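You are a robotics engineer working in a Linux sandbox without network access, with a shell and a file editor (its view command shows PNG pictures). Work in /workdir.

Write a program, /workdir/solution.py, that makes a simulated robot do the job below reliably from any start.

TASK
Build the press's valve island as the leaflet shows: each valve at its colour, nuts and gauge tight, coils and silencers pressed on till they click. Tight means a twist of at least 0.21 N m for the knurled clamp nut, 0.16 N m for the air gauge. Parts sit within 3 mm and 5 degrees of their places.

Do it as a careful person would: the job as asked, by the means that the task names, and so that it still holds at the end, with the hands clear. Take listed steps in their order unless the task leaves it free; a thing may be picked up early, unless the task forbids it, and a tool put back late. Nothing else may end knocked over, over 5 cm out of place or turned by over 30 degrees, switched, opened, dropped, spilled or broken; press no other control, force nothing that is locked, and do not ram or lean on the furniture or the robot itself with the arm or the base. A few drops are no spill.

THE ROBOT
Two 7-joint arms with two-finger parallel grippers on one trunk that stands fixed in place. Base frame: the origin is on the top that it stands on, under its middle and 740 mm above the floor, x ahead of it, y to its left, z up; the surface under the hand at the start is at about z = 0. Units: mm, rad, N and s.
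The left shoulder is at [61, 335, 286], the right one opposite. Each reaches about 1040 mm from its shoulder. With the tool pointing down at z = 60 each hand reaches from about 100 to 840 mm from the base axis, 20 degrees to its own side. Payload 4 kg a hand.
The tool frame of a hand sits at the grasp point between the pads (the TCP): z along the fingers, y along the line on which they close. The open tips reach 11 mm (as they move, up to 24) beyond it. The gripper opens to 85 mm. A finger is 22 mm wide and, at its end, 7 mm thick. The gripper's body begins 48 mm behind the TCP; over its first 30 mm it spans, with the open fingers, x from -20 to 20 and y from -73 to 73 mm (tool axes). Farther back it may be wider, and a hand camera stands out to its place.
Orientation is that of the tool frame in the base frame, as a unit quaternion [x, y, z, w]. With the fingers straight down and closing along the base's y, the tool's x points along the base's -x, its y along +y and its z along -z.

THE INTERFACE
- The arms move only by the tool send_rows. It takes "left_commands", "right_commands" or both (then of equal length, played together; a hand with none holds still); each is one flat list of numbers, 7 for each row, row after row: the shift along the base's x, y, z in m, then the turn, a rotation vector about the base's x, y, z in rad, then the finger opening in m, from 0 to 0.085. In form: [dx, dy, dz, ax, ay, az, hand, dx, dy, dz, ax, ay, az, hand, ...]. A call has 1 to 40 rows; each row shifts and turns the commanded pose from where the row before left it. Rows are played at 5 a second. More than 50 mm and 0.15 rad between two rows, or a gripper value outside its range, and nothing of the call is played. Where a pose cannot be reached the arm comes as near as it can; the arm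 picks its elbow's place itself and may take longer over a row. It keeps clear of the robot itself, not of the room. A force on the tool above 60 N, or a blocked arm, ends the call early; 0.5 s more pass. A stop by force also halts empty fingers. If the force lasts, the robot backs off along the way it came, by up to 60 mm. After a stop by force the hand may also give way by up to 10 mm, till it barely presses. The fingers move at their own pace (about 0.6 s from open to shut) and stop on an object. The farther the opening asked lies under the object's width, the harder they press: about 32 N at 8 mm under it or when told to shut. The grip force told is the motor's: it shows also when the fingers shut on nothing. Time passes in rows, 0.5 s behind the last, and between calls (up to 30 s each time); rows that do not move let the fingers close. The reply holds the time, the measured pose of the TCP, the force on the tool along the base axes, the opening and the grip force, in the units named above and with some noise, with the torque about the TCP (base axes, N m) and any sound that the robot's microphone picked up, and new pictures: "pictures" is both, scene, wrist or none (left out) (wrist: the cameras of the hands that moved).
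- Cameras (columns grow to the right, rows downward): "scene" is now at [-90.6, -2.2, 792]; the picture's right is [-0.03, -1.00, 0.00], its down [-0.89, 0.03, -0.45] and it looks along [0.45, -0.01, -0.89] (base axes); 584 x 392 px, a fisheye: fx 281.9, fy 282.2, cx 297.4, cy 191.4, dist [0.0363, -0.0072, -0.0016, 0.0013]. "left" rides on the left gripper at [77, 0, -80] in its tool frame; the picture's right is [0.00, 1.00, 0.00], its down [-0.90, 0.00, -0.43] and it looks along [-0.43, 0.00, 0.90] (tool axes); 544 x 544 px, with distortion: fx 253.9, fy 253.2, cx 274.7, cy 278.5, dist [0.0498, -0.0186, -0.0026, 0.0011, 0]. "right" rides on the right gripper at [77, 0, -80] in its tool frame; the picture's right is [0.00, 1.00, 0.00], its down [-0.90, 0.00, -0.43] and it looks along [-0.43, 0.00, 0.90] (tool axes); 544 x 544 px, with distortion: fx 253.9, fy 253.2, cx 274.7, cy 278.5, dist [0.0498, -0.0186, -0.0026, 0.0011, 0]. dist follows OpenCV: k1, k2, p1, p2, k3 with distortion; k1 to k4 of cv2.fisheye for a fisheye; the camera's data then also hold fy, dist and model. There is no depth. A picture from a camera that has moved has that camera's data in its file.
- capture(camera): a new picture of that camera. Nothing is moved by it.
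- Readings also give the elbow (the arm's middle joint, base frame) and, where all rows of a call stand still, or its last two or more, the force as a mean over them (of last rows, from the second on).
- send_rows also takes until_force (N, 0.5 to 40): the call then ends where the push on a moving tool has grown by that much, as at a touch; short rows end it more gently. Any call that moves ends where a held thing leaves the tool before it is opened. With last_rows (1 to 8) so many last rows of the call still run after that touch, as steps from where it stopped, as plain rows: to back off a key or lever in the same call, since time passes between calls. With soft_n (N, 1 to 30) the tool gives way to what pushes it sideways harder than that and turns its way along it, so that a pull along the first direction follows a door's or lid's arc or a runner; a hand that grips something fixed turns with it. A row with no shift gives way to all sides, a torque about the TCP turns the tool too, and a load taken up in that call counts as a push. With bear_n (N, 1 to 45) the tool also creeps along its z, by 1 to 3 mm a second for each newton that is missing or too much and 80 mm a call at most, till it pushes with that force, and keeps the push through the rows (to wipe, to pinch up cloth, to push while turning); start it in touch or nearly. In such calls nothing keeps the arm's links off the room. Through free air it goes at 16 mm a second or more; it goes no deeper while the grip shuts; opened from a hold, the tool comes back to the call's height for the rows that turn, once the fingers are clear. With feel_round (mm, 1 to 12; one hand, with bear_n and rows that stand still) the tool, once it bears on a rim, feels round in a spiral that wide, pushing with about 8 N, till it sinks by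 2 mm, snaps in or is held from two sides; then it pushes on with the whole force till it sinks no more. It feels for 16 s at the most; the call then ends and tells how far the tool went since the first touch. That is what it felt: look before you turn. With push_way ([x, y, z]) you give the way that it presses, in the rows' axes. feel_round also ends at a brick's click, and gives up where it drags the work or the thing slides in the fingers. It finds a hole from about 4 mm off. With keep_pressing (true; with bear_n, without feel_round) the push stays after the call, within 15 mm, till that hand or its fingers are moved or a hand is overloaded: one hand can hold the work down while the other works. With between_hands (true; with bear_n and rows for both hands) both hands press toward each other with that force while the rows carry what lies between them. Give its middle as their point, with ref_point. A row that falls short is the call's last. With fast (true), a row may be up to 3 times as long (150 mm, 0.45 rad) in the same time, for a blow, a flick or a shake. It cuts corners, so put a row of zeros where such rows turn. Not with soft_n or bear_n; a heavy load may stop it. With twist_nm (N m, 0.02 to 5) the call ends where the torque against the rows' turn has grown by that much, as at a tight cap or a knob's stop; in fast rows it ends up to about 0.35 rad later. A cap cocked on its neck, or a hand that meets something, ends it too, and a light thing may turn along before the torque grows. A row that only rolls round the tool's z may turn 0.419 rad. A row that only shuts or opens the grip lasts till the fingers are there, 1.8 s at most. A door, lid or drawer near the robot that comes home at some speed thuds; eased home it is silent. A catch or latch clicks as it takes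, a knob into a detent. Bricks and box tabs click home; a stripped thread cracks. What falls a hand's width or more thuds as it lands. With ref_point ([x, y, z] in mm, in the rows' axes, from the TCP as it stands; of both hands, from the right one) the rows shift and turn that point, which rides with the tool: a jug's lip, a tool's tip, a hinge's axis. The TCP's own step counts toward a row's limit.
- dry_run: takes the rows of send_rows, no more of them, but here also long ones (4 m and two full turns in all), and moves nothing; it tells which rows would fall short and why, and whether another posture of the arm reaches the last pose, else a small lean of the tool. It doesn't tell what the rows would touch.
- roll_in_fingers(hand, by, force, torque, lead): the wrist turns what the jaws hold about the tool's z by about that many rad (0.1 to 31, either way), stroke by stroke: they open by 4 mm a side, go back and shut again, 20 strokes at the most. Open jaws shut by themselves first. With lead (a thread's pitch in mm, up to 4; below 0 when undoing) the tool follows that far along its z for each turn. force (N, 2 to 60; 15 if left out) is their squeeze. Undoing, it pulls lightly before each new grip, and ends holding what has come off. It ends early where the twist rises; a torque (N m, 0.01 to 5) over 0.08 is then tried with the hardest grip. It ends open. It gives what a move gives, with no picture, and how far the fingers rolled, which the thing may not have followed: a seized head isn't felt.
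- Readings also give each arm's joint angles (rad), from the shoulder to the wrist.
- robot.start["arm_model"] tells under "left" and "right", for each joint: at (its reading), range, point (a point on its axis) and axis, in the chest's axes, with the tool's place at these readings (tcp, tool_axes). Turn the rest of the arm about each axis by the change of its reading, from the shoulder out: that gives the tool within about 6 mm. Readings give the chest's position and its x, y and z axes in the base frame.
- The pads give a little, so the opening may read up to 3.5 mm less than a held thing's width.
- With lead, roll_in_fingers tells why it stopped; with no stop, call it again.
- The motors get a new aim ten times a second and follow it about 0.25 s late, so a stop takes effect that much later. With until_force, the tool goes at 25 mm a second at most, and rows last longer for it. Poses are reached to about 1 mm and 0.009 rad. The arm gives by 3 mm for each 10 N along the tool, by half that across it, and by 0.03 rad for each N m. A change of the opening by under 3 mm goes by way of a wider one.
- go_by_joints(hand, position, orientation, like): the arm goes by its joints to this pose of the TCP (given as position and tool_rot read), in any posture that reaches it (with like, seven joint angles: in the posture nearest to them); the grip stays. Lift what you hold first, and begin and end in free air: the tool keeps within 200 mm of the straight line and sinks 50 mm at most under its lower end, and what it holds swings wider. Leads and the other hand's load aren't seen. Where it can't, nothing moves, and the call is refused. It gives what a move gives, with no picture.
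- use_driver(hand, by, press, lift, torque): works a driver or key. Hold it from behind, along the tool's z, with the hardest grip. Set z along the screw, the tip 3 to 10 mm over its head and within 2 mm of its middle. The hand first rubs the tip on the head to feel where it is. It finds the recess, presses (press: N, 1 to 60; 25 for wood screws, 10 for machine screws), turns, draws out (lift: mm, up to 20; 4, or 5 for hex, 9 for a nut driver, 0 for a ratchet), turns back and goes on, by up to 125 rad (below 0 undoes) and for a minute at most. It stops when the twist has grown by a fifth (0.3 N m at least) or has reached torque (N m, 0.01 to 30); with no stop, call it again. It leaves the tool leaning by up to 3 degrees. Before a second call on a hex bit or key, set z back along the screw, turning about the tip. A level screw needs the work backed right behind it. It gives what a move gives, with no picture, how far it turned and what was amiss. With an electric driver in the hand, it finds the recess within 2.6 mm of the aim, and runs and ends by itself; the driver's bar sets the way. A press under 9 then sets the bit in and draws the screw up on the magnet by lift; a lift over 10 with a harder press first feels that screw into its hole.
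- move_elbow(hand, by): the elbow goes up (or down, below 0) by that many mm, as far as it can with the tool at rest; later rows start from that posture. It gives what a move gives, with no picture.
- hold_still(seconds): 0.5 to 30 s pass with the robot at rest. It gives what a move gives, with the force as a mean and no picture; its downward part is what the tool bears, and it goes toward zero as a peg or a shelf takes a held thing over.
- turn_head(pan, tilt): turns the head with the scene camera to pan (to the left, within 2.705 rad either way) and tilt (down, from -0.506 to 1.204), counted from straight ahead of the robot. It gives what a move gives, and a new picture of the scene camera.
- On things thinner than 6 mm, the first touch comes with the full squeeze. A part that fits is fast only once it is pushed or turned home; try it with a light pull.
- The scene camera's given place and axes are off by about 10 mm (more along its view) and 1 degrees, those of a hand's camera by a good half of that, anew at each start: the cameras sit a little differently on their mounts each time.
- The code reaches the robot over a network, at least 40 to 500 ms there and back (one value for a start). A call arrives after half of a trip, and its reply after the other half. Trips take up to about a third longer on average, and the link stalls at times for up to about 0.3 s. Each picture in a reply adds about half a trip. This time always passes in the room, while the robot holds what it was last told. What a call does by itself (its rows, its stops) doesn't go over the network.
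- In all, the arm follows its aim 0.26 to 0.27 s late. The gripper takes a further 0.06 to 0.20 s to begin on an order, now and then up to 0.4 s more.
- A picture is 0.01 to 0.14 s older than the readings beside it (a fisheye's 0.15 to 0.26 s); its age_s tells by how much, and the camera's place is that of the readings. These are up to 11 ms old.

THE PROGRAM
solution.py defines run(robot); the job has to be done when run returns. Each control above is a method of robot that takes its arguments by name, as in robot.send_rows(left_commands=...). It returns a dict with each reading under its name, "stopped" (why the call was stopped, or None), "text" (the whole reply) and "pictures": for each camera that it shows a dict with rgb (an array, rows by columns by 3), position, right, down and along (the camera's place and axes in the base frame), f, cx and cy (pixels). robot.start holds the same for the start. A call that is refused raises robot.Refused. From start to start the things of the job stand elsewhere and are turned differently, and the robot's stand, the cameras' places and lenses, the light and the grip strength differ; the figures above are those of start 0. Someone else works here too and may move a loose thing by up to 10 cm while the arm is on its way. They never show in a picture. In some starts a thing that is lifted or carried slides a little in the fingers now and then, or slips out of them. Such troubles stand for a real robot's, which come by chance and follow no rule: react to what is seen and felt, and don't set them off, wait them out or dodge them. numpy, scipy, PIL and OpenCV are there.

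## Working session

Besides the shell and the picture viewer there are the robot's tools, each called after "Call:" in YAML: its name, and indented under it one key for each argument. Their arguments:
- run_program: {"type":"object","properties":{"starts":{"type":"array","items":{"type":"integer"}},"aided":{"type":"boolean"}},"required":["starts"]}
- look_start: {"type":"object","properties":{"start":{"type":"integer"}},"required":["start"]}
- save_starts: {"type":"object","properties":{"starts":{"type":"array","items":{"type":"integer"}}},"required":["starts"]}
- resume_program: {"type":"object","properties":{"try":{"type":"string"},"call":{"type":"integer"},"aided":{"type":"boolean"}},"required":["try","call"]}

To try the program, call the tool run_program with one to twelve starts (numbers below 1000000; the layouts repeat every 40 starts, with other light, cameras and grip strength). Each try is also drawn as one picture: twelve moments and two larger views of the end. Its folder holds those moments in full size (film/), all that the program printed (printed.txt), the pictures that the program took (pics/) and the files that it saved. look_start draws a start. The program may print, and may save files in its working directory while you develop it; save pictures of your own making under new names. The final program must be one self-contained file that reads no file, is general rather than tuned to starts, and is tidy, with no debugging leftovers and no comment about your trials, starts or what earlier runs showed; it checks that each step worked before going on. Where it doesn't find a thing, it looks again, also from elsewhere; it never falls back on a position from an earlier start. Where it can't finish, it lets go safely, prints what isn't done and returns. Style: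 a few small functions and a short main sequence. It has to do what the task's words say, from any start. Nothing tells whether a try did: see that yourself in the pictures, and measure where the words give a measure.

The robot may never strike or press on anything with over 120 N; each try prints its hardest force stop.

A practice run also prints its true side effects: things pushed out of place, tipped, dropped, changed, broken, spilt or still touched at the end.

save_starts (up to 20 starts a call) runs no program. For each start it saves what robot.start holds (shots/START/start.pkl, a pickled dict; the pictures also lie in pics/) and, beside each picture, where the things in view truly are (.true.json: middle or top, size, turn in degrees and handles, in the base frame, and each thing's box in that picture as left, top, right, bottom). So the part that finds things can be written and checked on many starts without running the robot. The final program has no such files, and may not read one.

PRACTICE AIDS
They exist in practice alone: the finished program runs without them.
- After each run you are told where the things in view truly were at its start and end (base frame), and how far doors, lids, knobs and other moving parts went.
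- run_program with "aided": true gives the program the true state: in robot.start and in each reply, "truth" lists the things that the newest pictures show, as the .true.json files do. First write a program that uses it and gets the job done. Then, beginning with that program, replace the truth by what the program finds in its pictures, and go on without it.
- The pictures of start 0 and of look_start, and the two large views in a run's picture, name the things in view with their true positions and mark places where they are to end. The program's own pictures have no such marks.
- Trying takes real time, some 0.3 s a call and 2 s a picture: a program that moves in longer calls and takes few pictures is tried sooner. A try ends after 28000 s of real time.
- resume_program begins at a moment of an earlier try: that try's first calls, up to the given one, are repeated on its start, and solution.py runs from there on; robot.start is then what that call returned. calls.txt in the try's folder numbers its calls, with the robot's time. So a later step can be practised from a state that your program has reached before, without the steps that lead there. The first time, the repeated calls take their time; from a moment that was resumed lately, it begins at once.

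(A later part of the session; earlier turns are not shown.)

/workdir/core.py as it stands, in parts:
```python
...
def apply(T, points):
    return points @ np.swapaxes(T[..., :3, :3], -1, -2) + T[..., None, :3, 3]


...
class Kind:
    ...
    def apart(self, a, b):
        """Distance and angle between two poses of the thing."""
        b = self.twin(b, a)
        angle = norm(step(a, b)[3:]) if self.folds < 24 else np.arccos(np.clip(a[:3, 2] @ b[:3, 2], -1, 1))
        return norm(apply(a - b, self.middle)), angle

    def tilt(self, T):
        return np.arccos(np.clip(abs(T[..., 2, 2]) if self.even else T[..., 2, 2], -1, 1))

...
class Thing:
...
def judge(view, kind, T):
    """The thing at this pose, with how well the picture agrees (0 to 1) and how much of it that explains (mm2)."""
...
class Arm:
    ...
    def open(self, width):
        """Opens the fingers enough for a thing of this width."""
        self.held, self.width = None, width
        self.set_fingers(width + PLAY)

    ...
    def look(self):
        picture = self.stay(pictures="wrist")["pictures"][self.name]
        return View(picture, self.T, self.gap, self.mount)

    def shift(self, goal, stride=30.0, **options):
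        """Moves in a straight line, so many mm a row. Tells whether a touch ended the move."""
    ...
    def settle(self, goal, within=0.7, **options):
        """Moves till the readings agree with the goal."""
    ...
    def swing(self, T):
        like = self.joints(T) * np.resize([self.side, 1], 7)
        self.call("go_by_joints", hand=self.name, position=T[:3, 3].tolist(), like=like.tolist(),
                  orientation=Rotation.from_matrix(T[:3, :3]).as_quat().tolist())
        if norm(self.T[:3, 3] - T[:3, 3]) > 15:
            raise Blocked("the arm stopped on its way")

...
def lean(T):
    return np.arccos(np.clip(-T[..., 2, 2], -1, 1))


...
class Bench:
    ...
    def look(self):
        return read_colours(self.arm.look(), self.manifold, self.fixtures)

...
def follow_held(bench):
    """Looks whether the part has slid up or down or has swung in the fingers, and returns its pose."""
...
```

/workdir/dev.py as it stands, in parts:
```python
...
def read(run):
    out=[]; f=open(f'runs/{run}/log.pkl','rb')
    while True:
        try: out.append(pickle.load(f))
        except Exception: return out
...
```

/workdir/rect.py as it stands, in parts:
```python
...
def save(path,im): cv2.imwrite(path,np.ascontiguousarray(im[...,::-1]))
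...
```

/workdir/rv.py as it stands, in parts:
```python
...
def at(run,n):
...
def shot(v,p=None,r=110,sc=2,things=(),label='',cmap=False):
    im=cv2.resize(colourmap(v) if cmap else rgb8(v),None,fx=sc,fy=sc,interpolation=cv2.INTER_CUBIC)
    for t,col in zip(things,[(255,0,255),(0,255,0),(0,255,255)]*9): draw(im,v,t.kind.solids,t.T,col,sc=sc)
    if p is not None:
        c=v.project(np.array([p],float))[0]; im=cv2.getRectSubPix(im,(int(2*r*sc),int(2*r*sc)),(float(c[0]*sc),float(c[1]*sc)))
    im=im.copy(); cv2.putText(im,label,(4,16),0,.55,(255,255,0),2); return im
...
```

```bash
cd /workdir && cat > lg.sh <<'P'
# usage: lg.sh RUN FITSTEP [maxlines] : condensed log of one step
awk -v k="$2" '/^FIT/{on=($2==k)} on' runs/$1/log.txt | grep -v "travel.swing.*\] $\|settle.shift.* g[0-9.]* $\|open.set_fingers\|look.look" | sed "s/the commanded pose now lies on the row's line, as far along as the tool got/TOUCH/; s/gain, or is held from two sides; the commanded pose is now the measured one//; s/tool went since the first touch//; s/the twist at the wrist rose to the//; s/; the commanded pose is now the measured one//" | cut -c1-${4:-200} | head -${3:-40}
P
sh lg.sh 015_start0 0 8; echo; sh lg.sh 015_start2 1 30; echo; sh lg.sh 015_start2 8 60;  echo; sh lg.sh 015_start2 10 24
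```

```text
FIT 0 air gauge call 48 t 180
 plan air gauge (352.2 -487.1 0.0 y0 t0) q0.96 right w 40 (352.2 -487.1 44.1 y30 t-0)
 seen gauge 352,-487 t0 q0.88; coil 232,-361 t0 q1.00; coil 250,-414 t0 q0.99; silencer 379,-369 t89 q0.60
 plan air gauge (352.4 -487.3 0.0 y0 t0) q0.88 right w 40 (352.4 -487.3 44.1 y30 t-0)
 exam pick (349.7 -490.0 0.0 y0 t0) q0.14 moved [-2.7, -2.7, 0.0]
TROUBLE Failed it has been moved
 plan air gauge (352.4 -487.3 0.0 y0 t0) q0.88 right w 40 (352.4 -487.3 44.1 y30 t-0)
 seen gauge 352,-487 t0 q0.86; coil 233,-361 t0 q1.00; coil 250,-414 t0 q1.00; silencer 379,-369 t89 q0.61

FIT 1 throttle plate call 71 t 324
 plan throttle plate (457.2 40.7 0.1 y77 t0) q1.00 right w 56 (457.2 40.7 22.4 y-103 t-0)
 seen plate 456,39 t0 q1.00; redV 431,146 t0 q0.96; nut 474,-83 t0 q0.80
 plan throttle plate (456.6 39.8 0.1 y77 t0) q1.00 right w 56 (456.6 39.8 22.4 y-103 t-0)
 exam pick (457.1 39.8 0.1 y77 t0) q0.99 moved [0.5, -0.0, 0.0]
   #77 342s r grip.set_fingers n3  (456.5 40.0 22.7 y-103 t-0) F[0, -1, 0] g56.3 
   #79 345s r travel.swing n0  (274.4 60.3 147.7 y-90 t-0) F[-1, 0, 0] g46.3 q[1.1, 0.5, 0.0, 1.8, -0.0, 0.9, -2.6] ): the held thing left the tool
TROUBLE Slipped it slipped out of the fingers
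 onseat None
 seen plate 545,195 t0 q0.99; yellowV 395,228 t0 q1.00; redV 431,147 t0 q0.94; plate 427,71 t89 q0.89
 plan throttle plate (480.3 518.0 0.1 y105 t0) q1.00 left w 56 (480.3 518.0 22.4 y-75 t-0)
 seen bar 294,507 t0 q0.96; plate 480,517 t0 q1.00; greenV 369,439 t0 q0.92
 plan throttle plate (480.2 517.8 0.1 y105 t0) q1.00 left w 56 (480.2 517.8 22.4 y-75 t-0)
 exam pick (480.8 517.6 0.1 y105 t0) q0.98 moved [0.5, -0.1, 0.0]
   #93 384s l grip.set_fingers n3  (481.1 516.8 22.3 y-75 t-0) F[0, 0, 0] g55.8 
 held (274.9 60.9 125.3 y90 t0) q0.98 in hand [-0.5, -0.1, 16.2]
   #100 401s l push_home.shift n19 until=4 (274.6 59.2 56.5 y-90 t-0) F[1, 1, 1] g55.8 TOUCH
 held (274.7 59.7 34.4 y90 t0) q0.97 in hand [-0.6, -0.1, 16.1]
 onseat [-0.1, 0.1, -0.5]

FIT 8 yellow valve call 252 t 753
 plan yellow valve (397.8 229.5 -0.0 y157 t0) q1.00 left w 56 (397.8 229.5 33.3 y-23 t-0)
 seen yellowV 397,230 t0 q1.00
 plan yellow valve (397.4 230.2 -0.0 y156 t0) q1.00 left w 56 (397.4 230.2 33.3 y-24 t-0)
 exam pick (398.7 230.4 0.0 y156 t0) q0.76 moved [1.4, 0.3, 0.0]
   #259 774s l grip.set_fingers n3  (398.8 230.8 33.8 y-24 t-0) F[0, 0, 0] g56.3 
 held (274.6 -54.2 126.3 y-90 t16) q0.87 in hand [-1.2, 0.0, 9.1]
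 held (274.6 -59.9 124.9 y-90 t0) q0.87 in hand [-1.1, 0.0, 9.2]
   #266 794s l push_home.shift n11 until=4 (274.6 -55.9 88.9 y90 t-15) F[1, 0, 0] g56.3 TOUCH
   #267 802s l insert.push_home n3 bear_=8 feel_=3 (276.4 -62.7 80.8 y90 t-17) F[0, 0, 0] g56.3 ['the left : [1.8, -7.0, -8.3]']
 held (276.4 -67.0 48.3 y-90 t1) q0.75 in hand [-1.1, 0.0, 9.2]
 held (275.1 -59.8 125.1 y-90 t0) q0.87 in hand [-1.0, 0.0, 9.2]
   #276 814s l push_home.shift n11 until=4 (276.0 -56.4 89.2 y90 t-16) F[0, 1, 0] g56.3 TOUCH
   #277 821s l insert.push_home n3 bear_=8 feel_=3 (277.0 -62.8 80.7 y90 t-17) F[1, -1, 1] g56.3 ['the left : [0.9, -6.5, -8.4]']
 held (276.9 -66.9 48.2 y-90 t1) q0.77 in hand [-1.0, 0.0, 9.2]
 held (275.0 -60.3 124.2 y-90 t0) q0.87 in hand [-1.0, 0.0, 9.3]
   #284 832s l push_home.shift n11 until=4 (274.4 -56.8 89.2 y90 t-15) F[0, 1, 0] g56.3 TOUCH
   #285 839s l insert.push_home n3 bear_=8 feel_=3 (274.6 -62.9 80.8 y90 t-17) F[0, 0, 2] g56.3 ['the left : [0.3, -6.3, -8.4]']
 held (274.6 -67.1 48.2 y-90 t1) q0.77 in hand [-1.0, 0.0, 9.3]
 held (274.7 -59.6 124.2 y-90 t0) q0.87 in hand [-1.0, 0.1, 9.3]
   #291 850s l push_home.shift n11 until=4 (274.9 -56.1 89.2 y90 t-15) F[0, 1, 0] g56.3 TOUCH
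   #292 861s l insert.push_home n3 bear_=8 feel_=3 (275.0 -62.7 80.6 y90 t-17) F[1, -1, 1] g56.3 ['the left : [0.1, -6.8, -8.3]']
 held (275.0 -66.8 48.0 y-90 t1) q0.76 in hand [-1.0, 0.1, 9.3]
TROUBLE Failed it does not go onto its seat
 held (275.2 -66.6 126.0 y-90 t1) q0.87 in hand [-1.0, 0.1, 9.3]
   #298 879s l set_down.shift n8 until=3 (454.9 175.2 34.7 y30 t-15) F[0, 0, 0] g56.3 TOUCH
   #300 882s l let_go.shift n2  (458.2 177.0 50.4 y30 t-15) F[0, 1, 0] g66.3 
 seen yellowV 447,171 t0 q0.99
 plan yellow valve (447.2 171.3 0.0 y-152 t0) q0.99 left w 56 (447.2 171.3 33.3 y28 t-0)
 seen yellowV 446,171 t0 q1.00
 plan yellow valve (446.9 171.2 0.0 y-152 t0) q1.00 left w 56 (446.9 171.2 33.3 y28 t-0)
 exam pick (447.3 171.5 0.0 y-153 t0) q0.62 moved [0.4, 0.3, -0.0]
   #308 898s l grip.set_fingers n3  (447.1 171.4 33.1 y27 t-0) F[1, 0, 1] g56.4 
 held (275.3 -55.5 124.4 y-90 t13) q0.88 in hand [-1.1, 0.0, 10.0]
 held (274.5 -59.5 124.6 y-90 t0) q0.86 in hand [-1.2, 0.0, 9.9]
   #316 917s l push_home.shift n11 until=4 (274.4 -58.0 88.7 y90 t-13) F[-1, 1, 0] g56.4 TOUCH
   #317 925s l insert.push_home n3 bear_=8 feel_=3 (272.1 -65.3 80.6 y89 t-14) F[0, 0, 2] g56.4 ['the left : [-2.3, -7.2, -8.2]']
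 held (272.2 -69.3 47.3 y-91 t1) q0.84 in hand [-1.2, 0.0, 10.0]
 held (274.1 -59.9 123.9 y-90 t0) q0.88 in hand [-1.2, 0.0, 9.9]
   #327 938s l push_home.shift n12 until=4 (275.2 -55.8 88.1 y90 t-13) F[-1, 0, -1] g55.9 TOUCH
   #328 949s l insert.push_home n3 bear_=8 feel_=3 (275.8 -52.2 80.3 y89 t-12) F[-1, 0, 1] g55.9 ['the left : [0.4, 4.0, -7.9]']
 held (275.9 -53.6 47.3 y-90 t10) q0.54 in hand [-3.5, -0.0, 10.4]
   #331 953s l let_go.shift n2  (275.4 -49.2 95.3 y89 t-13) F[-1, 0, 0] g66.1 
 onseat [0.1, -0.2, -2.3]

FIT 10 clamp nut call 352 t 996
 plan clamp nut (474.4 -83.6 0.1 y0 t0) q0.80 left w 28 (474.4 -83.6 27.5 y-105 t-0)
 seen silencer 355,-175 t89 q0.86; nut 474,-84 t0 q0.94
 plan clamp nut (474.7 -84.1 0.1 y0 t0) q0.94 left w 28 (474.7 -84.1 27.5 y-105 t-0)
 exam pick (475.1 -83.9 0.1 y0 t0) q0.85 moved [0.4, 0.2, 0.0]
   #359 1016s l grip.set_fingers n3  (474.9 -83.5 26.5 y-105 t-0) F[0, 0, 0] g27.5 
 held (260.7 100.3 125.3 y-60 t0) q0.85 in hand [0.5, -0.0, 19.5]
   #366 1028s l push_home.shift n12 until=4 (261.5 100.1 117.9 y-165 t-0) F[0, 2, 0] g27.2 TOUCH
 held (261.1 99.9 91.3 y-60 t0) q0.96 in hand [0.5, -0.1, 19.6]
   #368 1093s l fit.screw n0 by=31 force=15 torqu=0.3 lead=1.25 (260.7 99.7 115.0 y65 t-0) F[0, 0, 1] g41.0 ['fingers rolled: 14.835', 'strokes: 6']
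   #369 1165s l fit.screw n0 by=31 force=15 torqu=0.3 lead=1.25 (261.1 100.0 111.5 y65 t-0) F[0, 0, 0] g40.9 ['fingers rolled: 15.708', 'strokes: 6']
   #370 1238s l fit.screw n0 by=31 force=15 torqu=0.3 lead=1.25 (261.6 100.5 108.5 y64 t-1) F[0, -1, 0] g40.9 ['fingers rolled: 15.708', 'strokes: 6']
   #371 1290s l fit.screw n0 by=31 force=15 torqu=0.3 lead=1.25 (261.5 99.7 105.4 y-171 t-1) F[-1, -1, 0] g40.9  torque asked for['fingers rolled: 8.29', 'strokes: 5']
 onseat None
 plan clamp nut (565.9 -325.7 0.1 y0 t0) q0.94 right w 28 (565.0 -329.1 29.5 y-105 t-15)
 seen nut 565,-325 t0 q0.96
 plan clamp nut (565.9 -325.8 0.1 y0 t0) q0.96 right w 28 (565.0 -329.2 29.5 y-105 t-15)
 exam pick (565.7 -326.3 0.1 y0 t0) q0.75 moved [-0.1, -0.5, 0.0]
   #384 1325s r grip.set_fingers n3  (565.0 -329.9 30.8 y-105 t-15) F[1, 0, 1] g28.1 
   #385 1327s r settle.shift n5  (564.8 -331.7 157.3 y-105 t-15) F[-1, 0, 0] g18.3 ): the held thing left the tool
TROUBLE Slipped it slipped out of the fingers
 seen silencer 354,-320 t0 q0.62; nut 509,-259 t0 q1.00
 seen silencer 354,-320 t0 q0.57; nut 510,-259 t0 q0.98
 seen silencer 354,-318 t0 q0.71; coil 257,-461 t0 q0.99; coil 201,-374 t0 q1.00; coil 140,-207 t0 q0.98; coil 206,-296 t0 q1.00; silencer 354,-176 t89 q0.92; nut 509,-258 t0 q0.92
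```

```bash
cd /workdir && cat > tr.py <<'P'
"truth of named things over the pictures of a run: tr.py RUN name from to"
from dev import *
import sys
run,name,a,b=sys.argv[1],sys.argv[2],int(sys.argv[3]),int(sys.argv[4]); last=None
for l in read(run):
    if l['call']!='fit' and a<=l['n']<=b and l['r'].get('pictures'):
        h=list(l['r']['pictures'])[0]
        cur=[(t['centre'],t['yaw'],t['tilt']) for t in l['r'].get('truth') or [] if name in t['name']]
        if cur!=last: print(l['n'],l['stack'][-3:-1],np.round(l['r'].get(h+'_position',[0]),1),cur)
        last=cur
P
python3 tr.py 015_start2 "yellow valve" 255 335; python3 tr.py 015_start2 "nut" 355 390;  grep -n "PIC" runs/015_start2/log.txt | awk '{print $2,$5}' | sed -n '50,95p' | tr '\n' ' '
```

```text
257 ['pick', 'look'] [397.4 230.   32.5] []
268 ['follow_held', 'look'] [276.4 -62.8  80.8] [([276.0, -68.0, 72.0], -90.0, 17)]
271 ['follow_held', 'look'] [275.1 -56.2 157.7] [([275.0, -61.0, 149.0], -90.0, 15)]
278 ['follow_held', 'look'] [277.  -62.8  80.7] [([277.0, -68.0, 72.0], -90.0, 16)]
281 ['follow_held', 'look'] [275.  -56.9 156.9] [([275.0, -62.0, 148.0], -90.0, 15)]
286 ['follow_held', 'look'] [274.7 -63.   80.8] [([275.0, -68.0, 72.0], -90.0, 16)]
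289 ['follow_held', 'look'] [274.6 -56.2 156.9] [([275.0, -61.0, 148.0], -90.0, 15)]
293 ['follow_held', 'look'] [275.1 -62.7  80.6] [([275.0, -68.0, 72.0], -90.0, 16)]
295 ['follow_held', 'look'] [275.3 -62.5 158.6] [([275.0, -67.0, 150.0], -90.0, 16)]
302 ['observe', 'look'] [458.3 176.9 147.4] [([446.0, 170.0, 24.0], -152.0, 0)]
311 ['follow_held', 'look'] [275.2 -59.8 157.8] [([275.0, -61.0, 149.0], -89.0, 0)]
313 ['follow_held', 'look'] [274.5 -56.  158. ] [([275.0, -59.0, 150.0], -89.0, 13)]
318 ['follow_held', 'look'] [272.2 -65.3  80.7] [([272.0, -69.0, 72.0], -90.0, 14)]
321 ['follow_held', 'look'] [274.2 -56.3 157.3] [([274.0, -60.0, 149.0], -89.0, 14)]
329 ['follow_held', 'look'] [275.8 -52.2  80.3] [([276.0, -55.0, 72.0], -90.0, 13)]
333 ['find_on_seat', 'look'] [275.1 -48.5 147. ] [([276.0, -60.0, 70.0], -90.0, 0)]
355 ['observe', 'look'] [474.2 -83.5 149.5] [([475.0, -84.0, 7.0], -35.0, 0)]
362 ['follow_held', 'look'] [261.2 100.4 151.8] [([261.0, 100.0, 132.0], -94.0, 1)]
367 ['follow_held', 'look'] [261.5 100.1 117.9] [([261.0, 100.0, 98.0], -94.0, 0)]
374 ['find_on_seat', 'look'] [260.2  98.2 150.1] [([261.0, 100.0, 88.0], 28.0, 0)]
379 ['observe', 'look'] [ 565.1 -329.2  151.2] [([261.0, 100.0, 88.0], 28.0, 0), ([566.0, -326.0, 7.0], -161.0, 0)]
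389 ['observe', 'look'] [ 555.6 -296.4  259.7] [([261.0, 100.0, 88.0], 28.0, 0), ([510.0, -259.0, 7.0], 158.0, 180)]
#169 look.look #171 look.look #176 look.look #183 look.look #186 look.look #191 look.look #194 look.look #198 look.look #203 look.look #206 look.look #209 look.look #213 look.look #218 look.look #220 look.look #226 look.look #230 look.look #233 look.look #236 look.look #242 look.look #244 look.look #248 look.look #252 look.look #254 look.look #257 look.look #262 look.look #264 look.look #268 look.look #271 look.look #278 look.look #281 look.look #286 look.look #289 look.look #293 look.look #295 look.look #302 look.look #304 look.look #306 look.look #311 look.look #313 look.look #318 look.look #321 look.look #329 look.look #333 look.look #337 look.look #339 look.look #344 look.look 
```

```bash
cd /workdir && sh lg.sh 015_start2 9; python3 tr.py 015_start2 "bar" 335 390; sh lg.sh 015_start8 9 14; python3 tr.py 015_start8 "bar" 280 390; python3 rv.py 015_start2 3 257 262 311 346 351 374 >/dev/null; grep "#34[0-9].*PIC\|#35[0-3].*PIC" runs/015_start2/log.txt | cut -c1-60
```

```text
FIT 9 clamp bar call 333 t 955
 plan clamp bar (295.5 506.7 0.1 y86 t0) q0.90 left w 18 (295.5 506.7 27.1 y86 t-0)
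 seen bar 295,506 t0 q0.93
 plan clamp bar (295.1 506.0 0.1 y86 t0) q0.93 left w 18 (295.1 506.0 27.1 y86 t-0)
 exam pick (295.2 506.2 0.1 y86 t0) q0.78 moved [0.1, 0.2, 0.0]
   #340 975s l grip.set_fingers n3  (295.1 506.8 27.6 y86 t-0) F[0, 0, 0] g17.8 
 held (261.1 0.4 125.2 y-90 t0) q0.87 in hand [-0.9, -0.1, 22.5]
   #348 991s l push_home.shift n18 until=4 (260.5 -0.8 102.3 y-90 t-0) F[0, 0, -2] g17.8 
 held (260.8 -0.0 74.4 y-90 t0) q0.83 in hand [-0.8, -0.3, 22.5]
 onseat [-0.2, -0.2, -1.4]
337 ['observe', 'look'] [295.5 506.6 150. ] [([295.0, 506.0, 5.0], 86.0, 0)]
344 ['follow_held', 'look'] [261.   -0.3 152.7] [([261.0, 0.0, 130.0], -90.0, 0)]
349 ['follow_held', 'look'] [260.4  -0.7 101.9] [([260.0, 0.0, 79.0], -90.0, 0)]
357 ['pick', 'look'] [474.4 -84.5  28.2] []
362 ['follow_held', 'look'] [261.2 100.4 151.8] [([260.0, 0.0, 79.0], -90.0, 0)]
374 ['find_on_seat', 'look'] [260.2  98.2 150.1] [([184.0, 39.0, 29.0], -141.0, 12)]
FIT 9 clamp bar call 288 t 891
 plan clamp bar (355.3 439.6 0.1 y12 t0) q0.97 left w 18 (355.3 439.6 27.1 y12 t-0)
 seen bar 354,439 t0 q0.94
 plan clamp bar (354.4 439.9 0.1 y12 t0) q0.94 left w 18 (354.4 439.9 27.1 y12 t-0)
 exam pick (354.6 440.1 0.1 y12 t0) q0.80 moved [0.2, 0.1, 0.0]
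   #296 916s l grip.set_fingers n3  (355.0 440.3 27.0 y12 t-0) F[-1, 0, 0] g17.9 
 held (211.0 -99.8 124.7 y-90 t0) q0.85 in hand [-0.5, 0.2, 22.0]
   #303 932s l push_home.shift n18 until=4 (210.3 -100.9 103.9 y-90 t-0) F[0, 0, 0] g17.9 TOUCH
 held (210.3 -100.7 76.3 y-90 t3) q0.86 in hand [0.3, 0.1, 22.7]
 onseat [-0.7, 0.1, 2.6]
TROUBLE Failed no hand can get there
TROUBLE Failed no hand can get there
TROUBLE Failed no hand can get there
TROUBLE Failed no hand can get there
284 ['follow_held', 'look'] [ 224.6 -154.2   81.2] []
292 ['observe', 'look'] [355.2 439.2 149.7] [([354.0, 441.0, 5.0], 12.0, 0)]
300 ['follow_held', 'look'] [ 211.1 -100.3  151.7] [([211.0, -100.0, 130.0], -90.0, 0)]
304 ['follow_held', 'look'] [ 210.3 -100.8  104. ] [([210.0, -100.0, 82.0], -90.0, 2)]
   #344 983s l look.look n2  (261.0 -0.3 152.7 y-90 t-0) F[0
   #349 992s l look.look n2  (260.4 -0.7 101.9 y-90 t-0) F[0
   #352 996s l look.look n2  (259.4 -0.1 150.4 y-90 t-0) F[1Traceback (most recent call last):
  File "/workdir/rv.py", line 30, in <module>
    b,v=at(run,n); a=b.arm; near=sorted(v.truth,key=lambda t:np.linalg.norm(t['centre']-a.T[:3,3]))[:1]
        ~~^^^^^^^
  File "/workdir/rv.py", line 15, in at
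    b.manifold,b.leaflet,b.rack,b.arm=d['manifold'],d['leaflet'],des(d['rack']),b.arms[d['arm']]
                                      ~^^^^^^^^^^^^
TypeError: 'NoneType' object is not subscriptable
```

```bash
cd /workdir && python3 - <<'P'
from rv import *
ims=[]
for n in (337,349,352,362,367,374):
    b,v=at('015_start2',n); ims.append(shot(v,sc=1,label=str(n)))
save('pics/m.png',mont(ims,3))
for n in (333,349,362,374):
    print(n,[(t['name'],t['centre'],t['yaw'],t['tilt'],t['size']) for t in at('015_start2',n)[1].truth if 'valve' in t['name'] or 'bar' in t['name']])
P
```

```text
333 [('blue valve', [275.0, 60.0, 70.0], -90.0, 0, [22.0, 56.0, 48.0]), ('red valve', [275.0, 20.0, 70.0], -90.0, 0, [22.0, 56.0, 48.0]), ('green valve', [276.0, -21.0, 70.0], -90.0, 0, [22.0, 56.0, 48.0]), ('yellow valve', [276.0, -60.0, 70.0], -90.0, 0, [22.0, 56.0, 48.0])]
349 [('blue valve', [275.0, 60.0, 70.0], -90.0, 0, [22.0, 56.0, 48.0]), ('red valve', [275.0, 20.0, 70.0], -90.0, 0, [22.0, 56.0, 48.0]), ('green valve', [276.0, -21.0, 70.0], -90.0, 0, [22.0, 56.0, 48.0]), ('yellow valve', [276.0, -60.0, 70.0], -90.0, 0, [22.0, 56.0, 48.0]), ('black clamp bar', [260.0, 0.0, 79.0], -90.0, 0, [224.0, 18.0, 10.0])]
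362 [('blue valve', [275.0, 60.0, 70.0], -90.0, 0, [22.0, 56.0, 48.0]), ('red valve', [275.0, 20.0, 70.0], -90.0, 0, [22.0, 56.0, 48.0]), ('green valve', [276.0, -21.0, 70.0], -90.0, 0, [22.0, 56.0, 48.0]), ('yellow valve', [276.0, -60.0, 70.0], -90.0, 0, [22.0, 56.0, 48.0]), ('black clamp bar', [260.0, 0.0, 79.0], -90.0, 0, [224.0, 18.0, 10.0])]
374 [('blue valve', [275.0, 60.0, 70.0], -89.0, 0, [22.0, 56.0, 48.0]), ('red valve', [275.0, 20.0, 70.0], -90.0, 0, [22.0, 56.0, 48.0]), ('green valve', [276.0, -21.0, 70.0], -90.0, 0, [22.0, 56.0, 48.0]), ('yellow valve', [276.0, -60.0, 70.0], -90.0, 0, [22.0, 56.0, 48.0]), ('black clamp bar', [184.0, 39.0, 29.0], -141.0, 12, [224.0, 18.0, 10.0])]
```

View /workdir/pics/m.png

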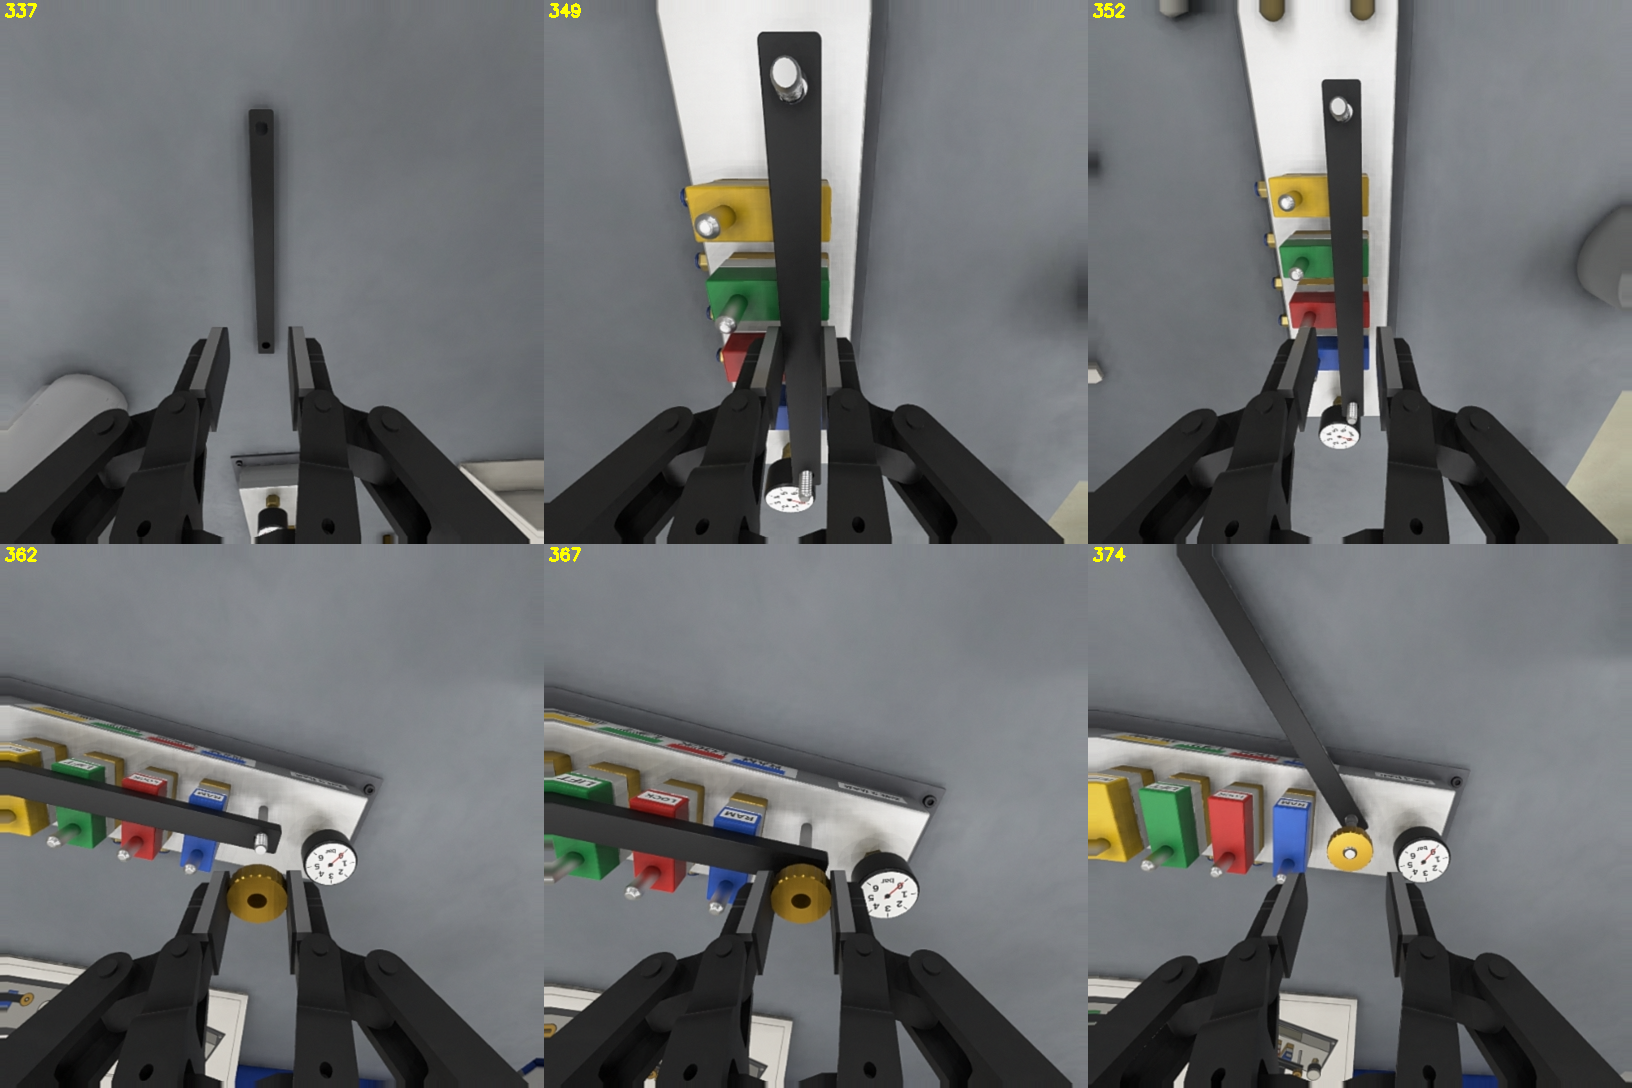

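```bash
cd /workdir
cat > t19.py <<'P'
from rv import *
ims=[]
def L(run,stack): return [l['n'] for l in read(run) if l['call']!='fit' and l['r'].get('pictures') and stack in l['stack']]
for run,n in [('015_start2',257),('015_start2',262),('015_start2',311),('015_start2',306),('015_start2',242),('015_start2',248)]:
    b,v=at(run,n); a=b.arm
    t=S.Thing(a.held.kind,a.T@a.held.T) if a.held else min(b.loose,key=lambda t:np.linalg.norm(t.middle-a.T[:3,3]))
    ims.append(shot(v,t.middle,r=100,sc=2.5,things=[t],label=str(n)))
save('pics/m.png',mont(ims,3))
P
python3 t19.py
```

```text
(no output)
```

View /workdir/pics/m.png

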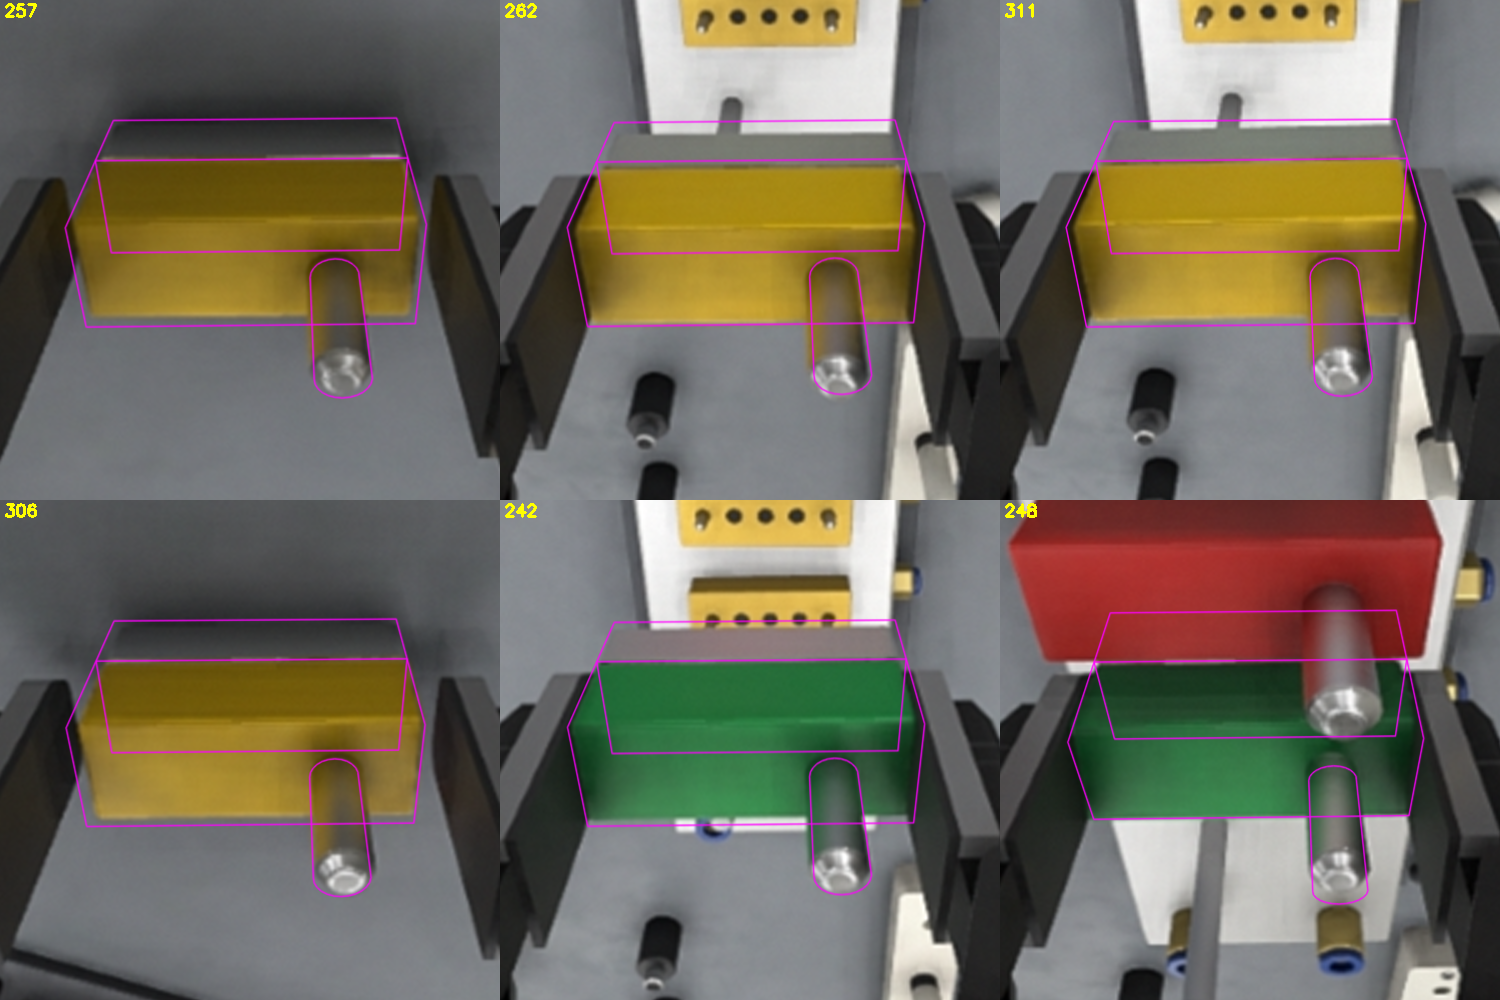

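```bash
cd /workdir && cat > t21.py <<'P'
"prior in-hand pose against truth at the first look after each grip"
from rv import *
import glob
def firsts(pat):
  for run in sorted(p.split('/')[1] for p in glob.glob('runs/'+pat)):
    fresh=False
    for l in read(run):
        if l['call']=='fit': continue
        if 'grip' in l['stack']: fresh=True
        if fresh and 'follow_held' in l['stack']: fresh=False; yield run,l['n']
def true_of(v,kind,T):
    c=[t for t in v.truth if all(w in t['name'] for w in kind.name.split())]
    m=S.apply(T,kind.middle)[0]
    c=[t for t in c if np.linalg.norm(t['centre']-m)<30]
    return min(c,key=lambda t:np.linalg.norm(t['centre']-m)) if c else None
if __name__=='__main__':
  for run,n in firsts(sys.argv[1]):
    b,v=at(run,n); a=b.arm; k=a.held.kind; was=a.T@a.held.T; t=true_of(v,k,was); T=S.follow_held(b)
    d=None if t is None else (t['centre']-S.apply(was,k.middle)[0])@a.T[:3,:3]
    e=S.apply(T-was,k.middle)[0]@a.T[:3,:3]; ang=np.degrees(k.apart(T,was)[1]); q=S.judge(v,k,was).quality
    odd=t is not None and (np.linalg.norm(d)>1.6 or abs(t['tilt']-np.degrees(k.tilt(was)))>2) or np.linalg.norm(e)>1 or ang>1.5 or q<0.7
    if odd or len(sys.argv)>2: print(run[4:],n,k.name.split()[-1],'w%d l%.0f'%(a.width,np.degrees(S.lean(a.T))),'true',d,t and t['tilt'],'prior tilt %.0f q%.2f'%(np.degrees(k.tilt(was)),q),'est',e,'%.0f q%.2f'%(ang,a.held.quality))
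P
python3 t21.py '015_*'
```

```text
start11 67 gauge w40 l60 true [ 1.8 -0.2  1.2] 0 prior tilt 0 q0.39 est [1.3 0.  1.3] 5 q0.86
start12 59 gauge w40 l0 true [ 0.9 -0.4  0.7] 0 prior tilt 0 q0.10 est [-0.  -0.1  2.2] 0 q0.73
start12 199 valve w56 l15 true [-1.9  0.4  0.8] 90 prior tilt 90 q1.00 est [0.1 0.  0.1] 0 q1.00
start12 215 valve w56 l0 true [-2.7  0.  -0.4] 90 prior tilt 90 q1.00 est [-0.  0.  0.] 0 q1.00
start12 230 valve w56 l0 true [-1.8  0.2 -0.3] 90 prior tilt 90 q1.00 est [0. 0. 0.] 0 q1.00
start12 249 valve w56 l15 true [-2.9 -0.3  0.4] 90 prior tilt 90 q0.82 est [-0.2  0.  -0.2] 0 q1.00
start12 265 valve w56 l0 true [-1.8 -0.4  0.1] 90 prior tilt 90 q1.00 est [0.1 0.  0.1] 0 q1.00
start12 279 valve w56 l0 true [-1.9 -0.3 -0. ] 90 prior tilt 90 q1.00 est [0.1 0.  0.1] 0 q1.00
start12 294 valve w56 l0 true [-2.2  0.   0.4] 90 prior tilt 90 q1.00 est [-0. -0.  0.] 0 q1.00
start12 313 valve w56 l0 true [-2.7  0.5  0. ] 90 prior tilt 90 q1.00 est [0.  0.  0.1] 0 q1.00
start12 350 valve w56 l0 true [-2.4  0.1 -0.1] 90 prior tilt 90 q1.00 est [-0. -0.  0.] 0 q1.00
start2 97 plate w56 l0 true [-0.5 -0.2 -0. ] 1 prior tilt 0 q0.57 est [-0.4 -0.1 -0.3] 0 q0.98
start2 176 plate w56 l0 true [-1.1 -0.5 -0.6] 180 prior tilt 0 q0.47 est [-0.5 -0.  -0.4] 0 q1.00
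start2 198 valve w22 l0 true None None prior tilt 0 q0.54 est [-1.3 -0.1  1.9] 2 q0.77
start2 218 valve w56 l0 true None None prior tilt 0 q0.48 est [-1.8 -0.   3. ] 9 q0.90
start2 242 valve w56 l0 true None None prior tilt 0 q0.54 est [-1.2  0.   1.1] 10 q0.88
start2 262 valve w56 l0 true None None prior tilt 0 q0.63 est [-1.3  0.  -0.6] 15 q0.87
start2 311 valve w56 l0 true [-1.4 -0.2 -0.3] 0 prior tilt 0 q0.53 est [-1.3  0.   0.9] 13 q0.88
start22 61 gauge w40 l0 true [ 0.5 -0.8  0.2] 1 prior tilt 0 q0.31 est [-0.  0.  0.] 0 q0.30
start22 159 valve w56 l0 true [ 0.  -0.4 -0.1] 0 prior tilt 0 q0.61 est [-2.3 -0.   2.6] 13 q0.91
start22 182 valve w56 l0 true [-0.8 -0.4 -0.3] 0 prior tilt 0 q0.59 est [-2.4  0.   2.9] 10 q0.93
start22 219 valve w56 l30 true [ 1.5 -0.5 -1.3] 90 prior tilt 90 q0.88 est [-0.   0.   0.1] 0 q0.88
start3 58 gauge w40 l0 true [-0.2 -0.1 -0.3] 1 prior tilt 0 q0.64 est [ 0.  -0.   0.1] 0 q0.64
start3 169 valve w56 l0 true [-2.4 -0.1  3.2] 1 prior tilt 0 q0.59 est [-2.3  0.   2.9] 20 q0.90
start3 225 valve w22 l0 true [0.2 0.4 0.2] 0 prior tilt 0 q0.72 est [-0.9  0.1  2.6] 2 q0.90
start8 69 gauge w40 l45 true [-0.1 -0.   0.3] 180 prior tilt 180 q0.88 est [-0.4 -0.   0.9] 2 q0.97
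start8 194 valve w56 l0 true [-0.5  0.2 -0.3] 0 prior tilt 0 q0.60 est [-1.4 -0.   1.4] 18 q0.89
start8 215 valve w56 l0 true [-0.7  0.1  0.1] 0 prior tilt 0 q0.59 est [-3.   0.   4.2] 13 q0.86
start8 240 valve w22 l30 true [-2.7  0.3  1.5] 1 prior tilt 0 q0.71 est [0.1 0.  0.4] 2 q0.79
start8 257 valve w56 l0 true [-0.9  0.2 -0.1] 0 prior tilt 0 q0.57 est [-2.  0.  3.] 10 q0.89
start8 278 valve w56 l15 true [-2.2 -0.2  1.5] 0 prior tilt 0 q0.86 est [ 0.  -0.   0.1] 0 q0.90
start9 64 gauge w40 l0 true [ 0.7 -0.1 -0.1] 1 prior tilt 0 q0.54 est [ 0.  -0.1  0.1] 0 q0.55
start9 208 valve w56 l0 true [-0.9  0.3  0.2] 0 prior tilt 0 q0.63 est [-1.3 -0.   2.5] 1 q0.88
```

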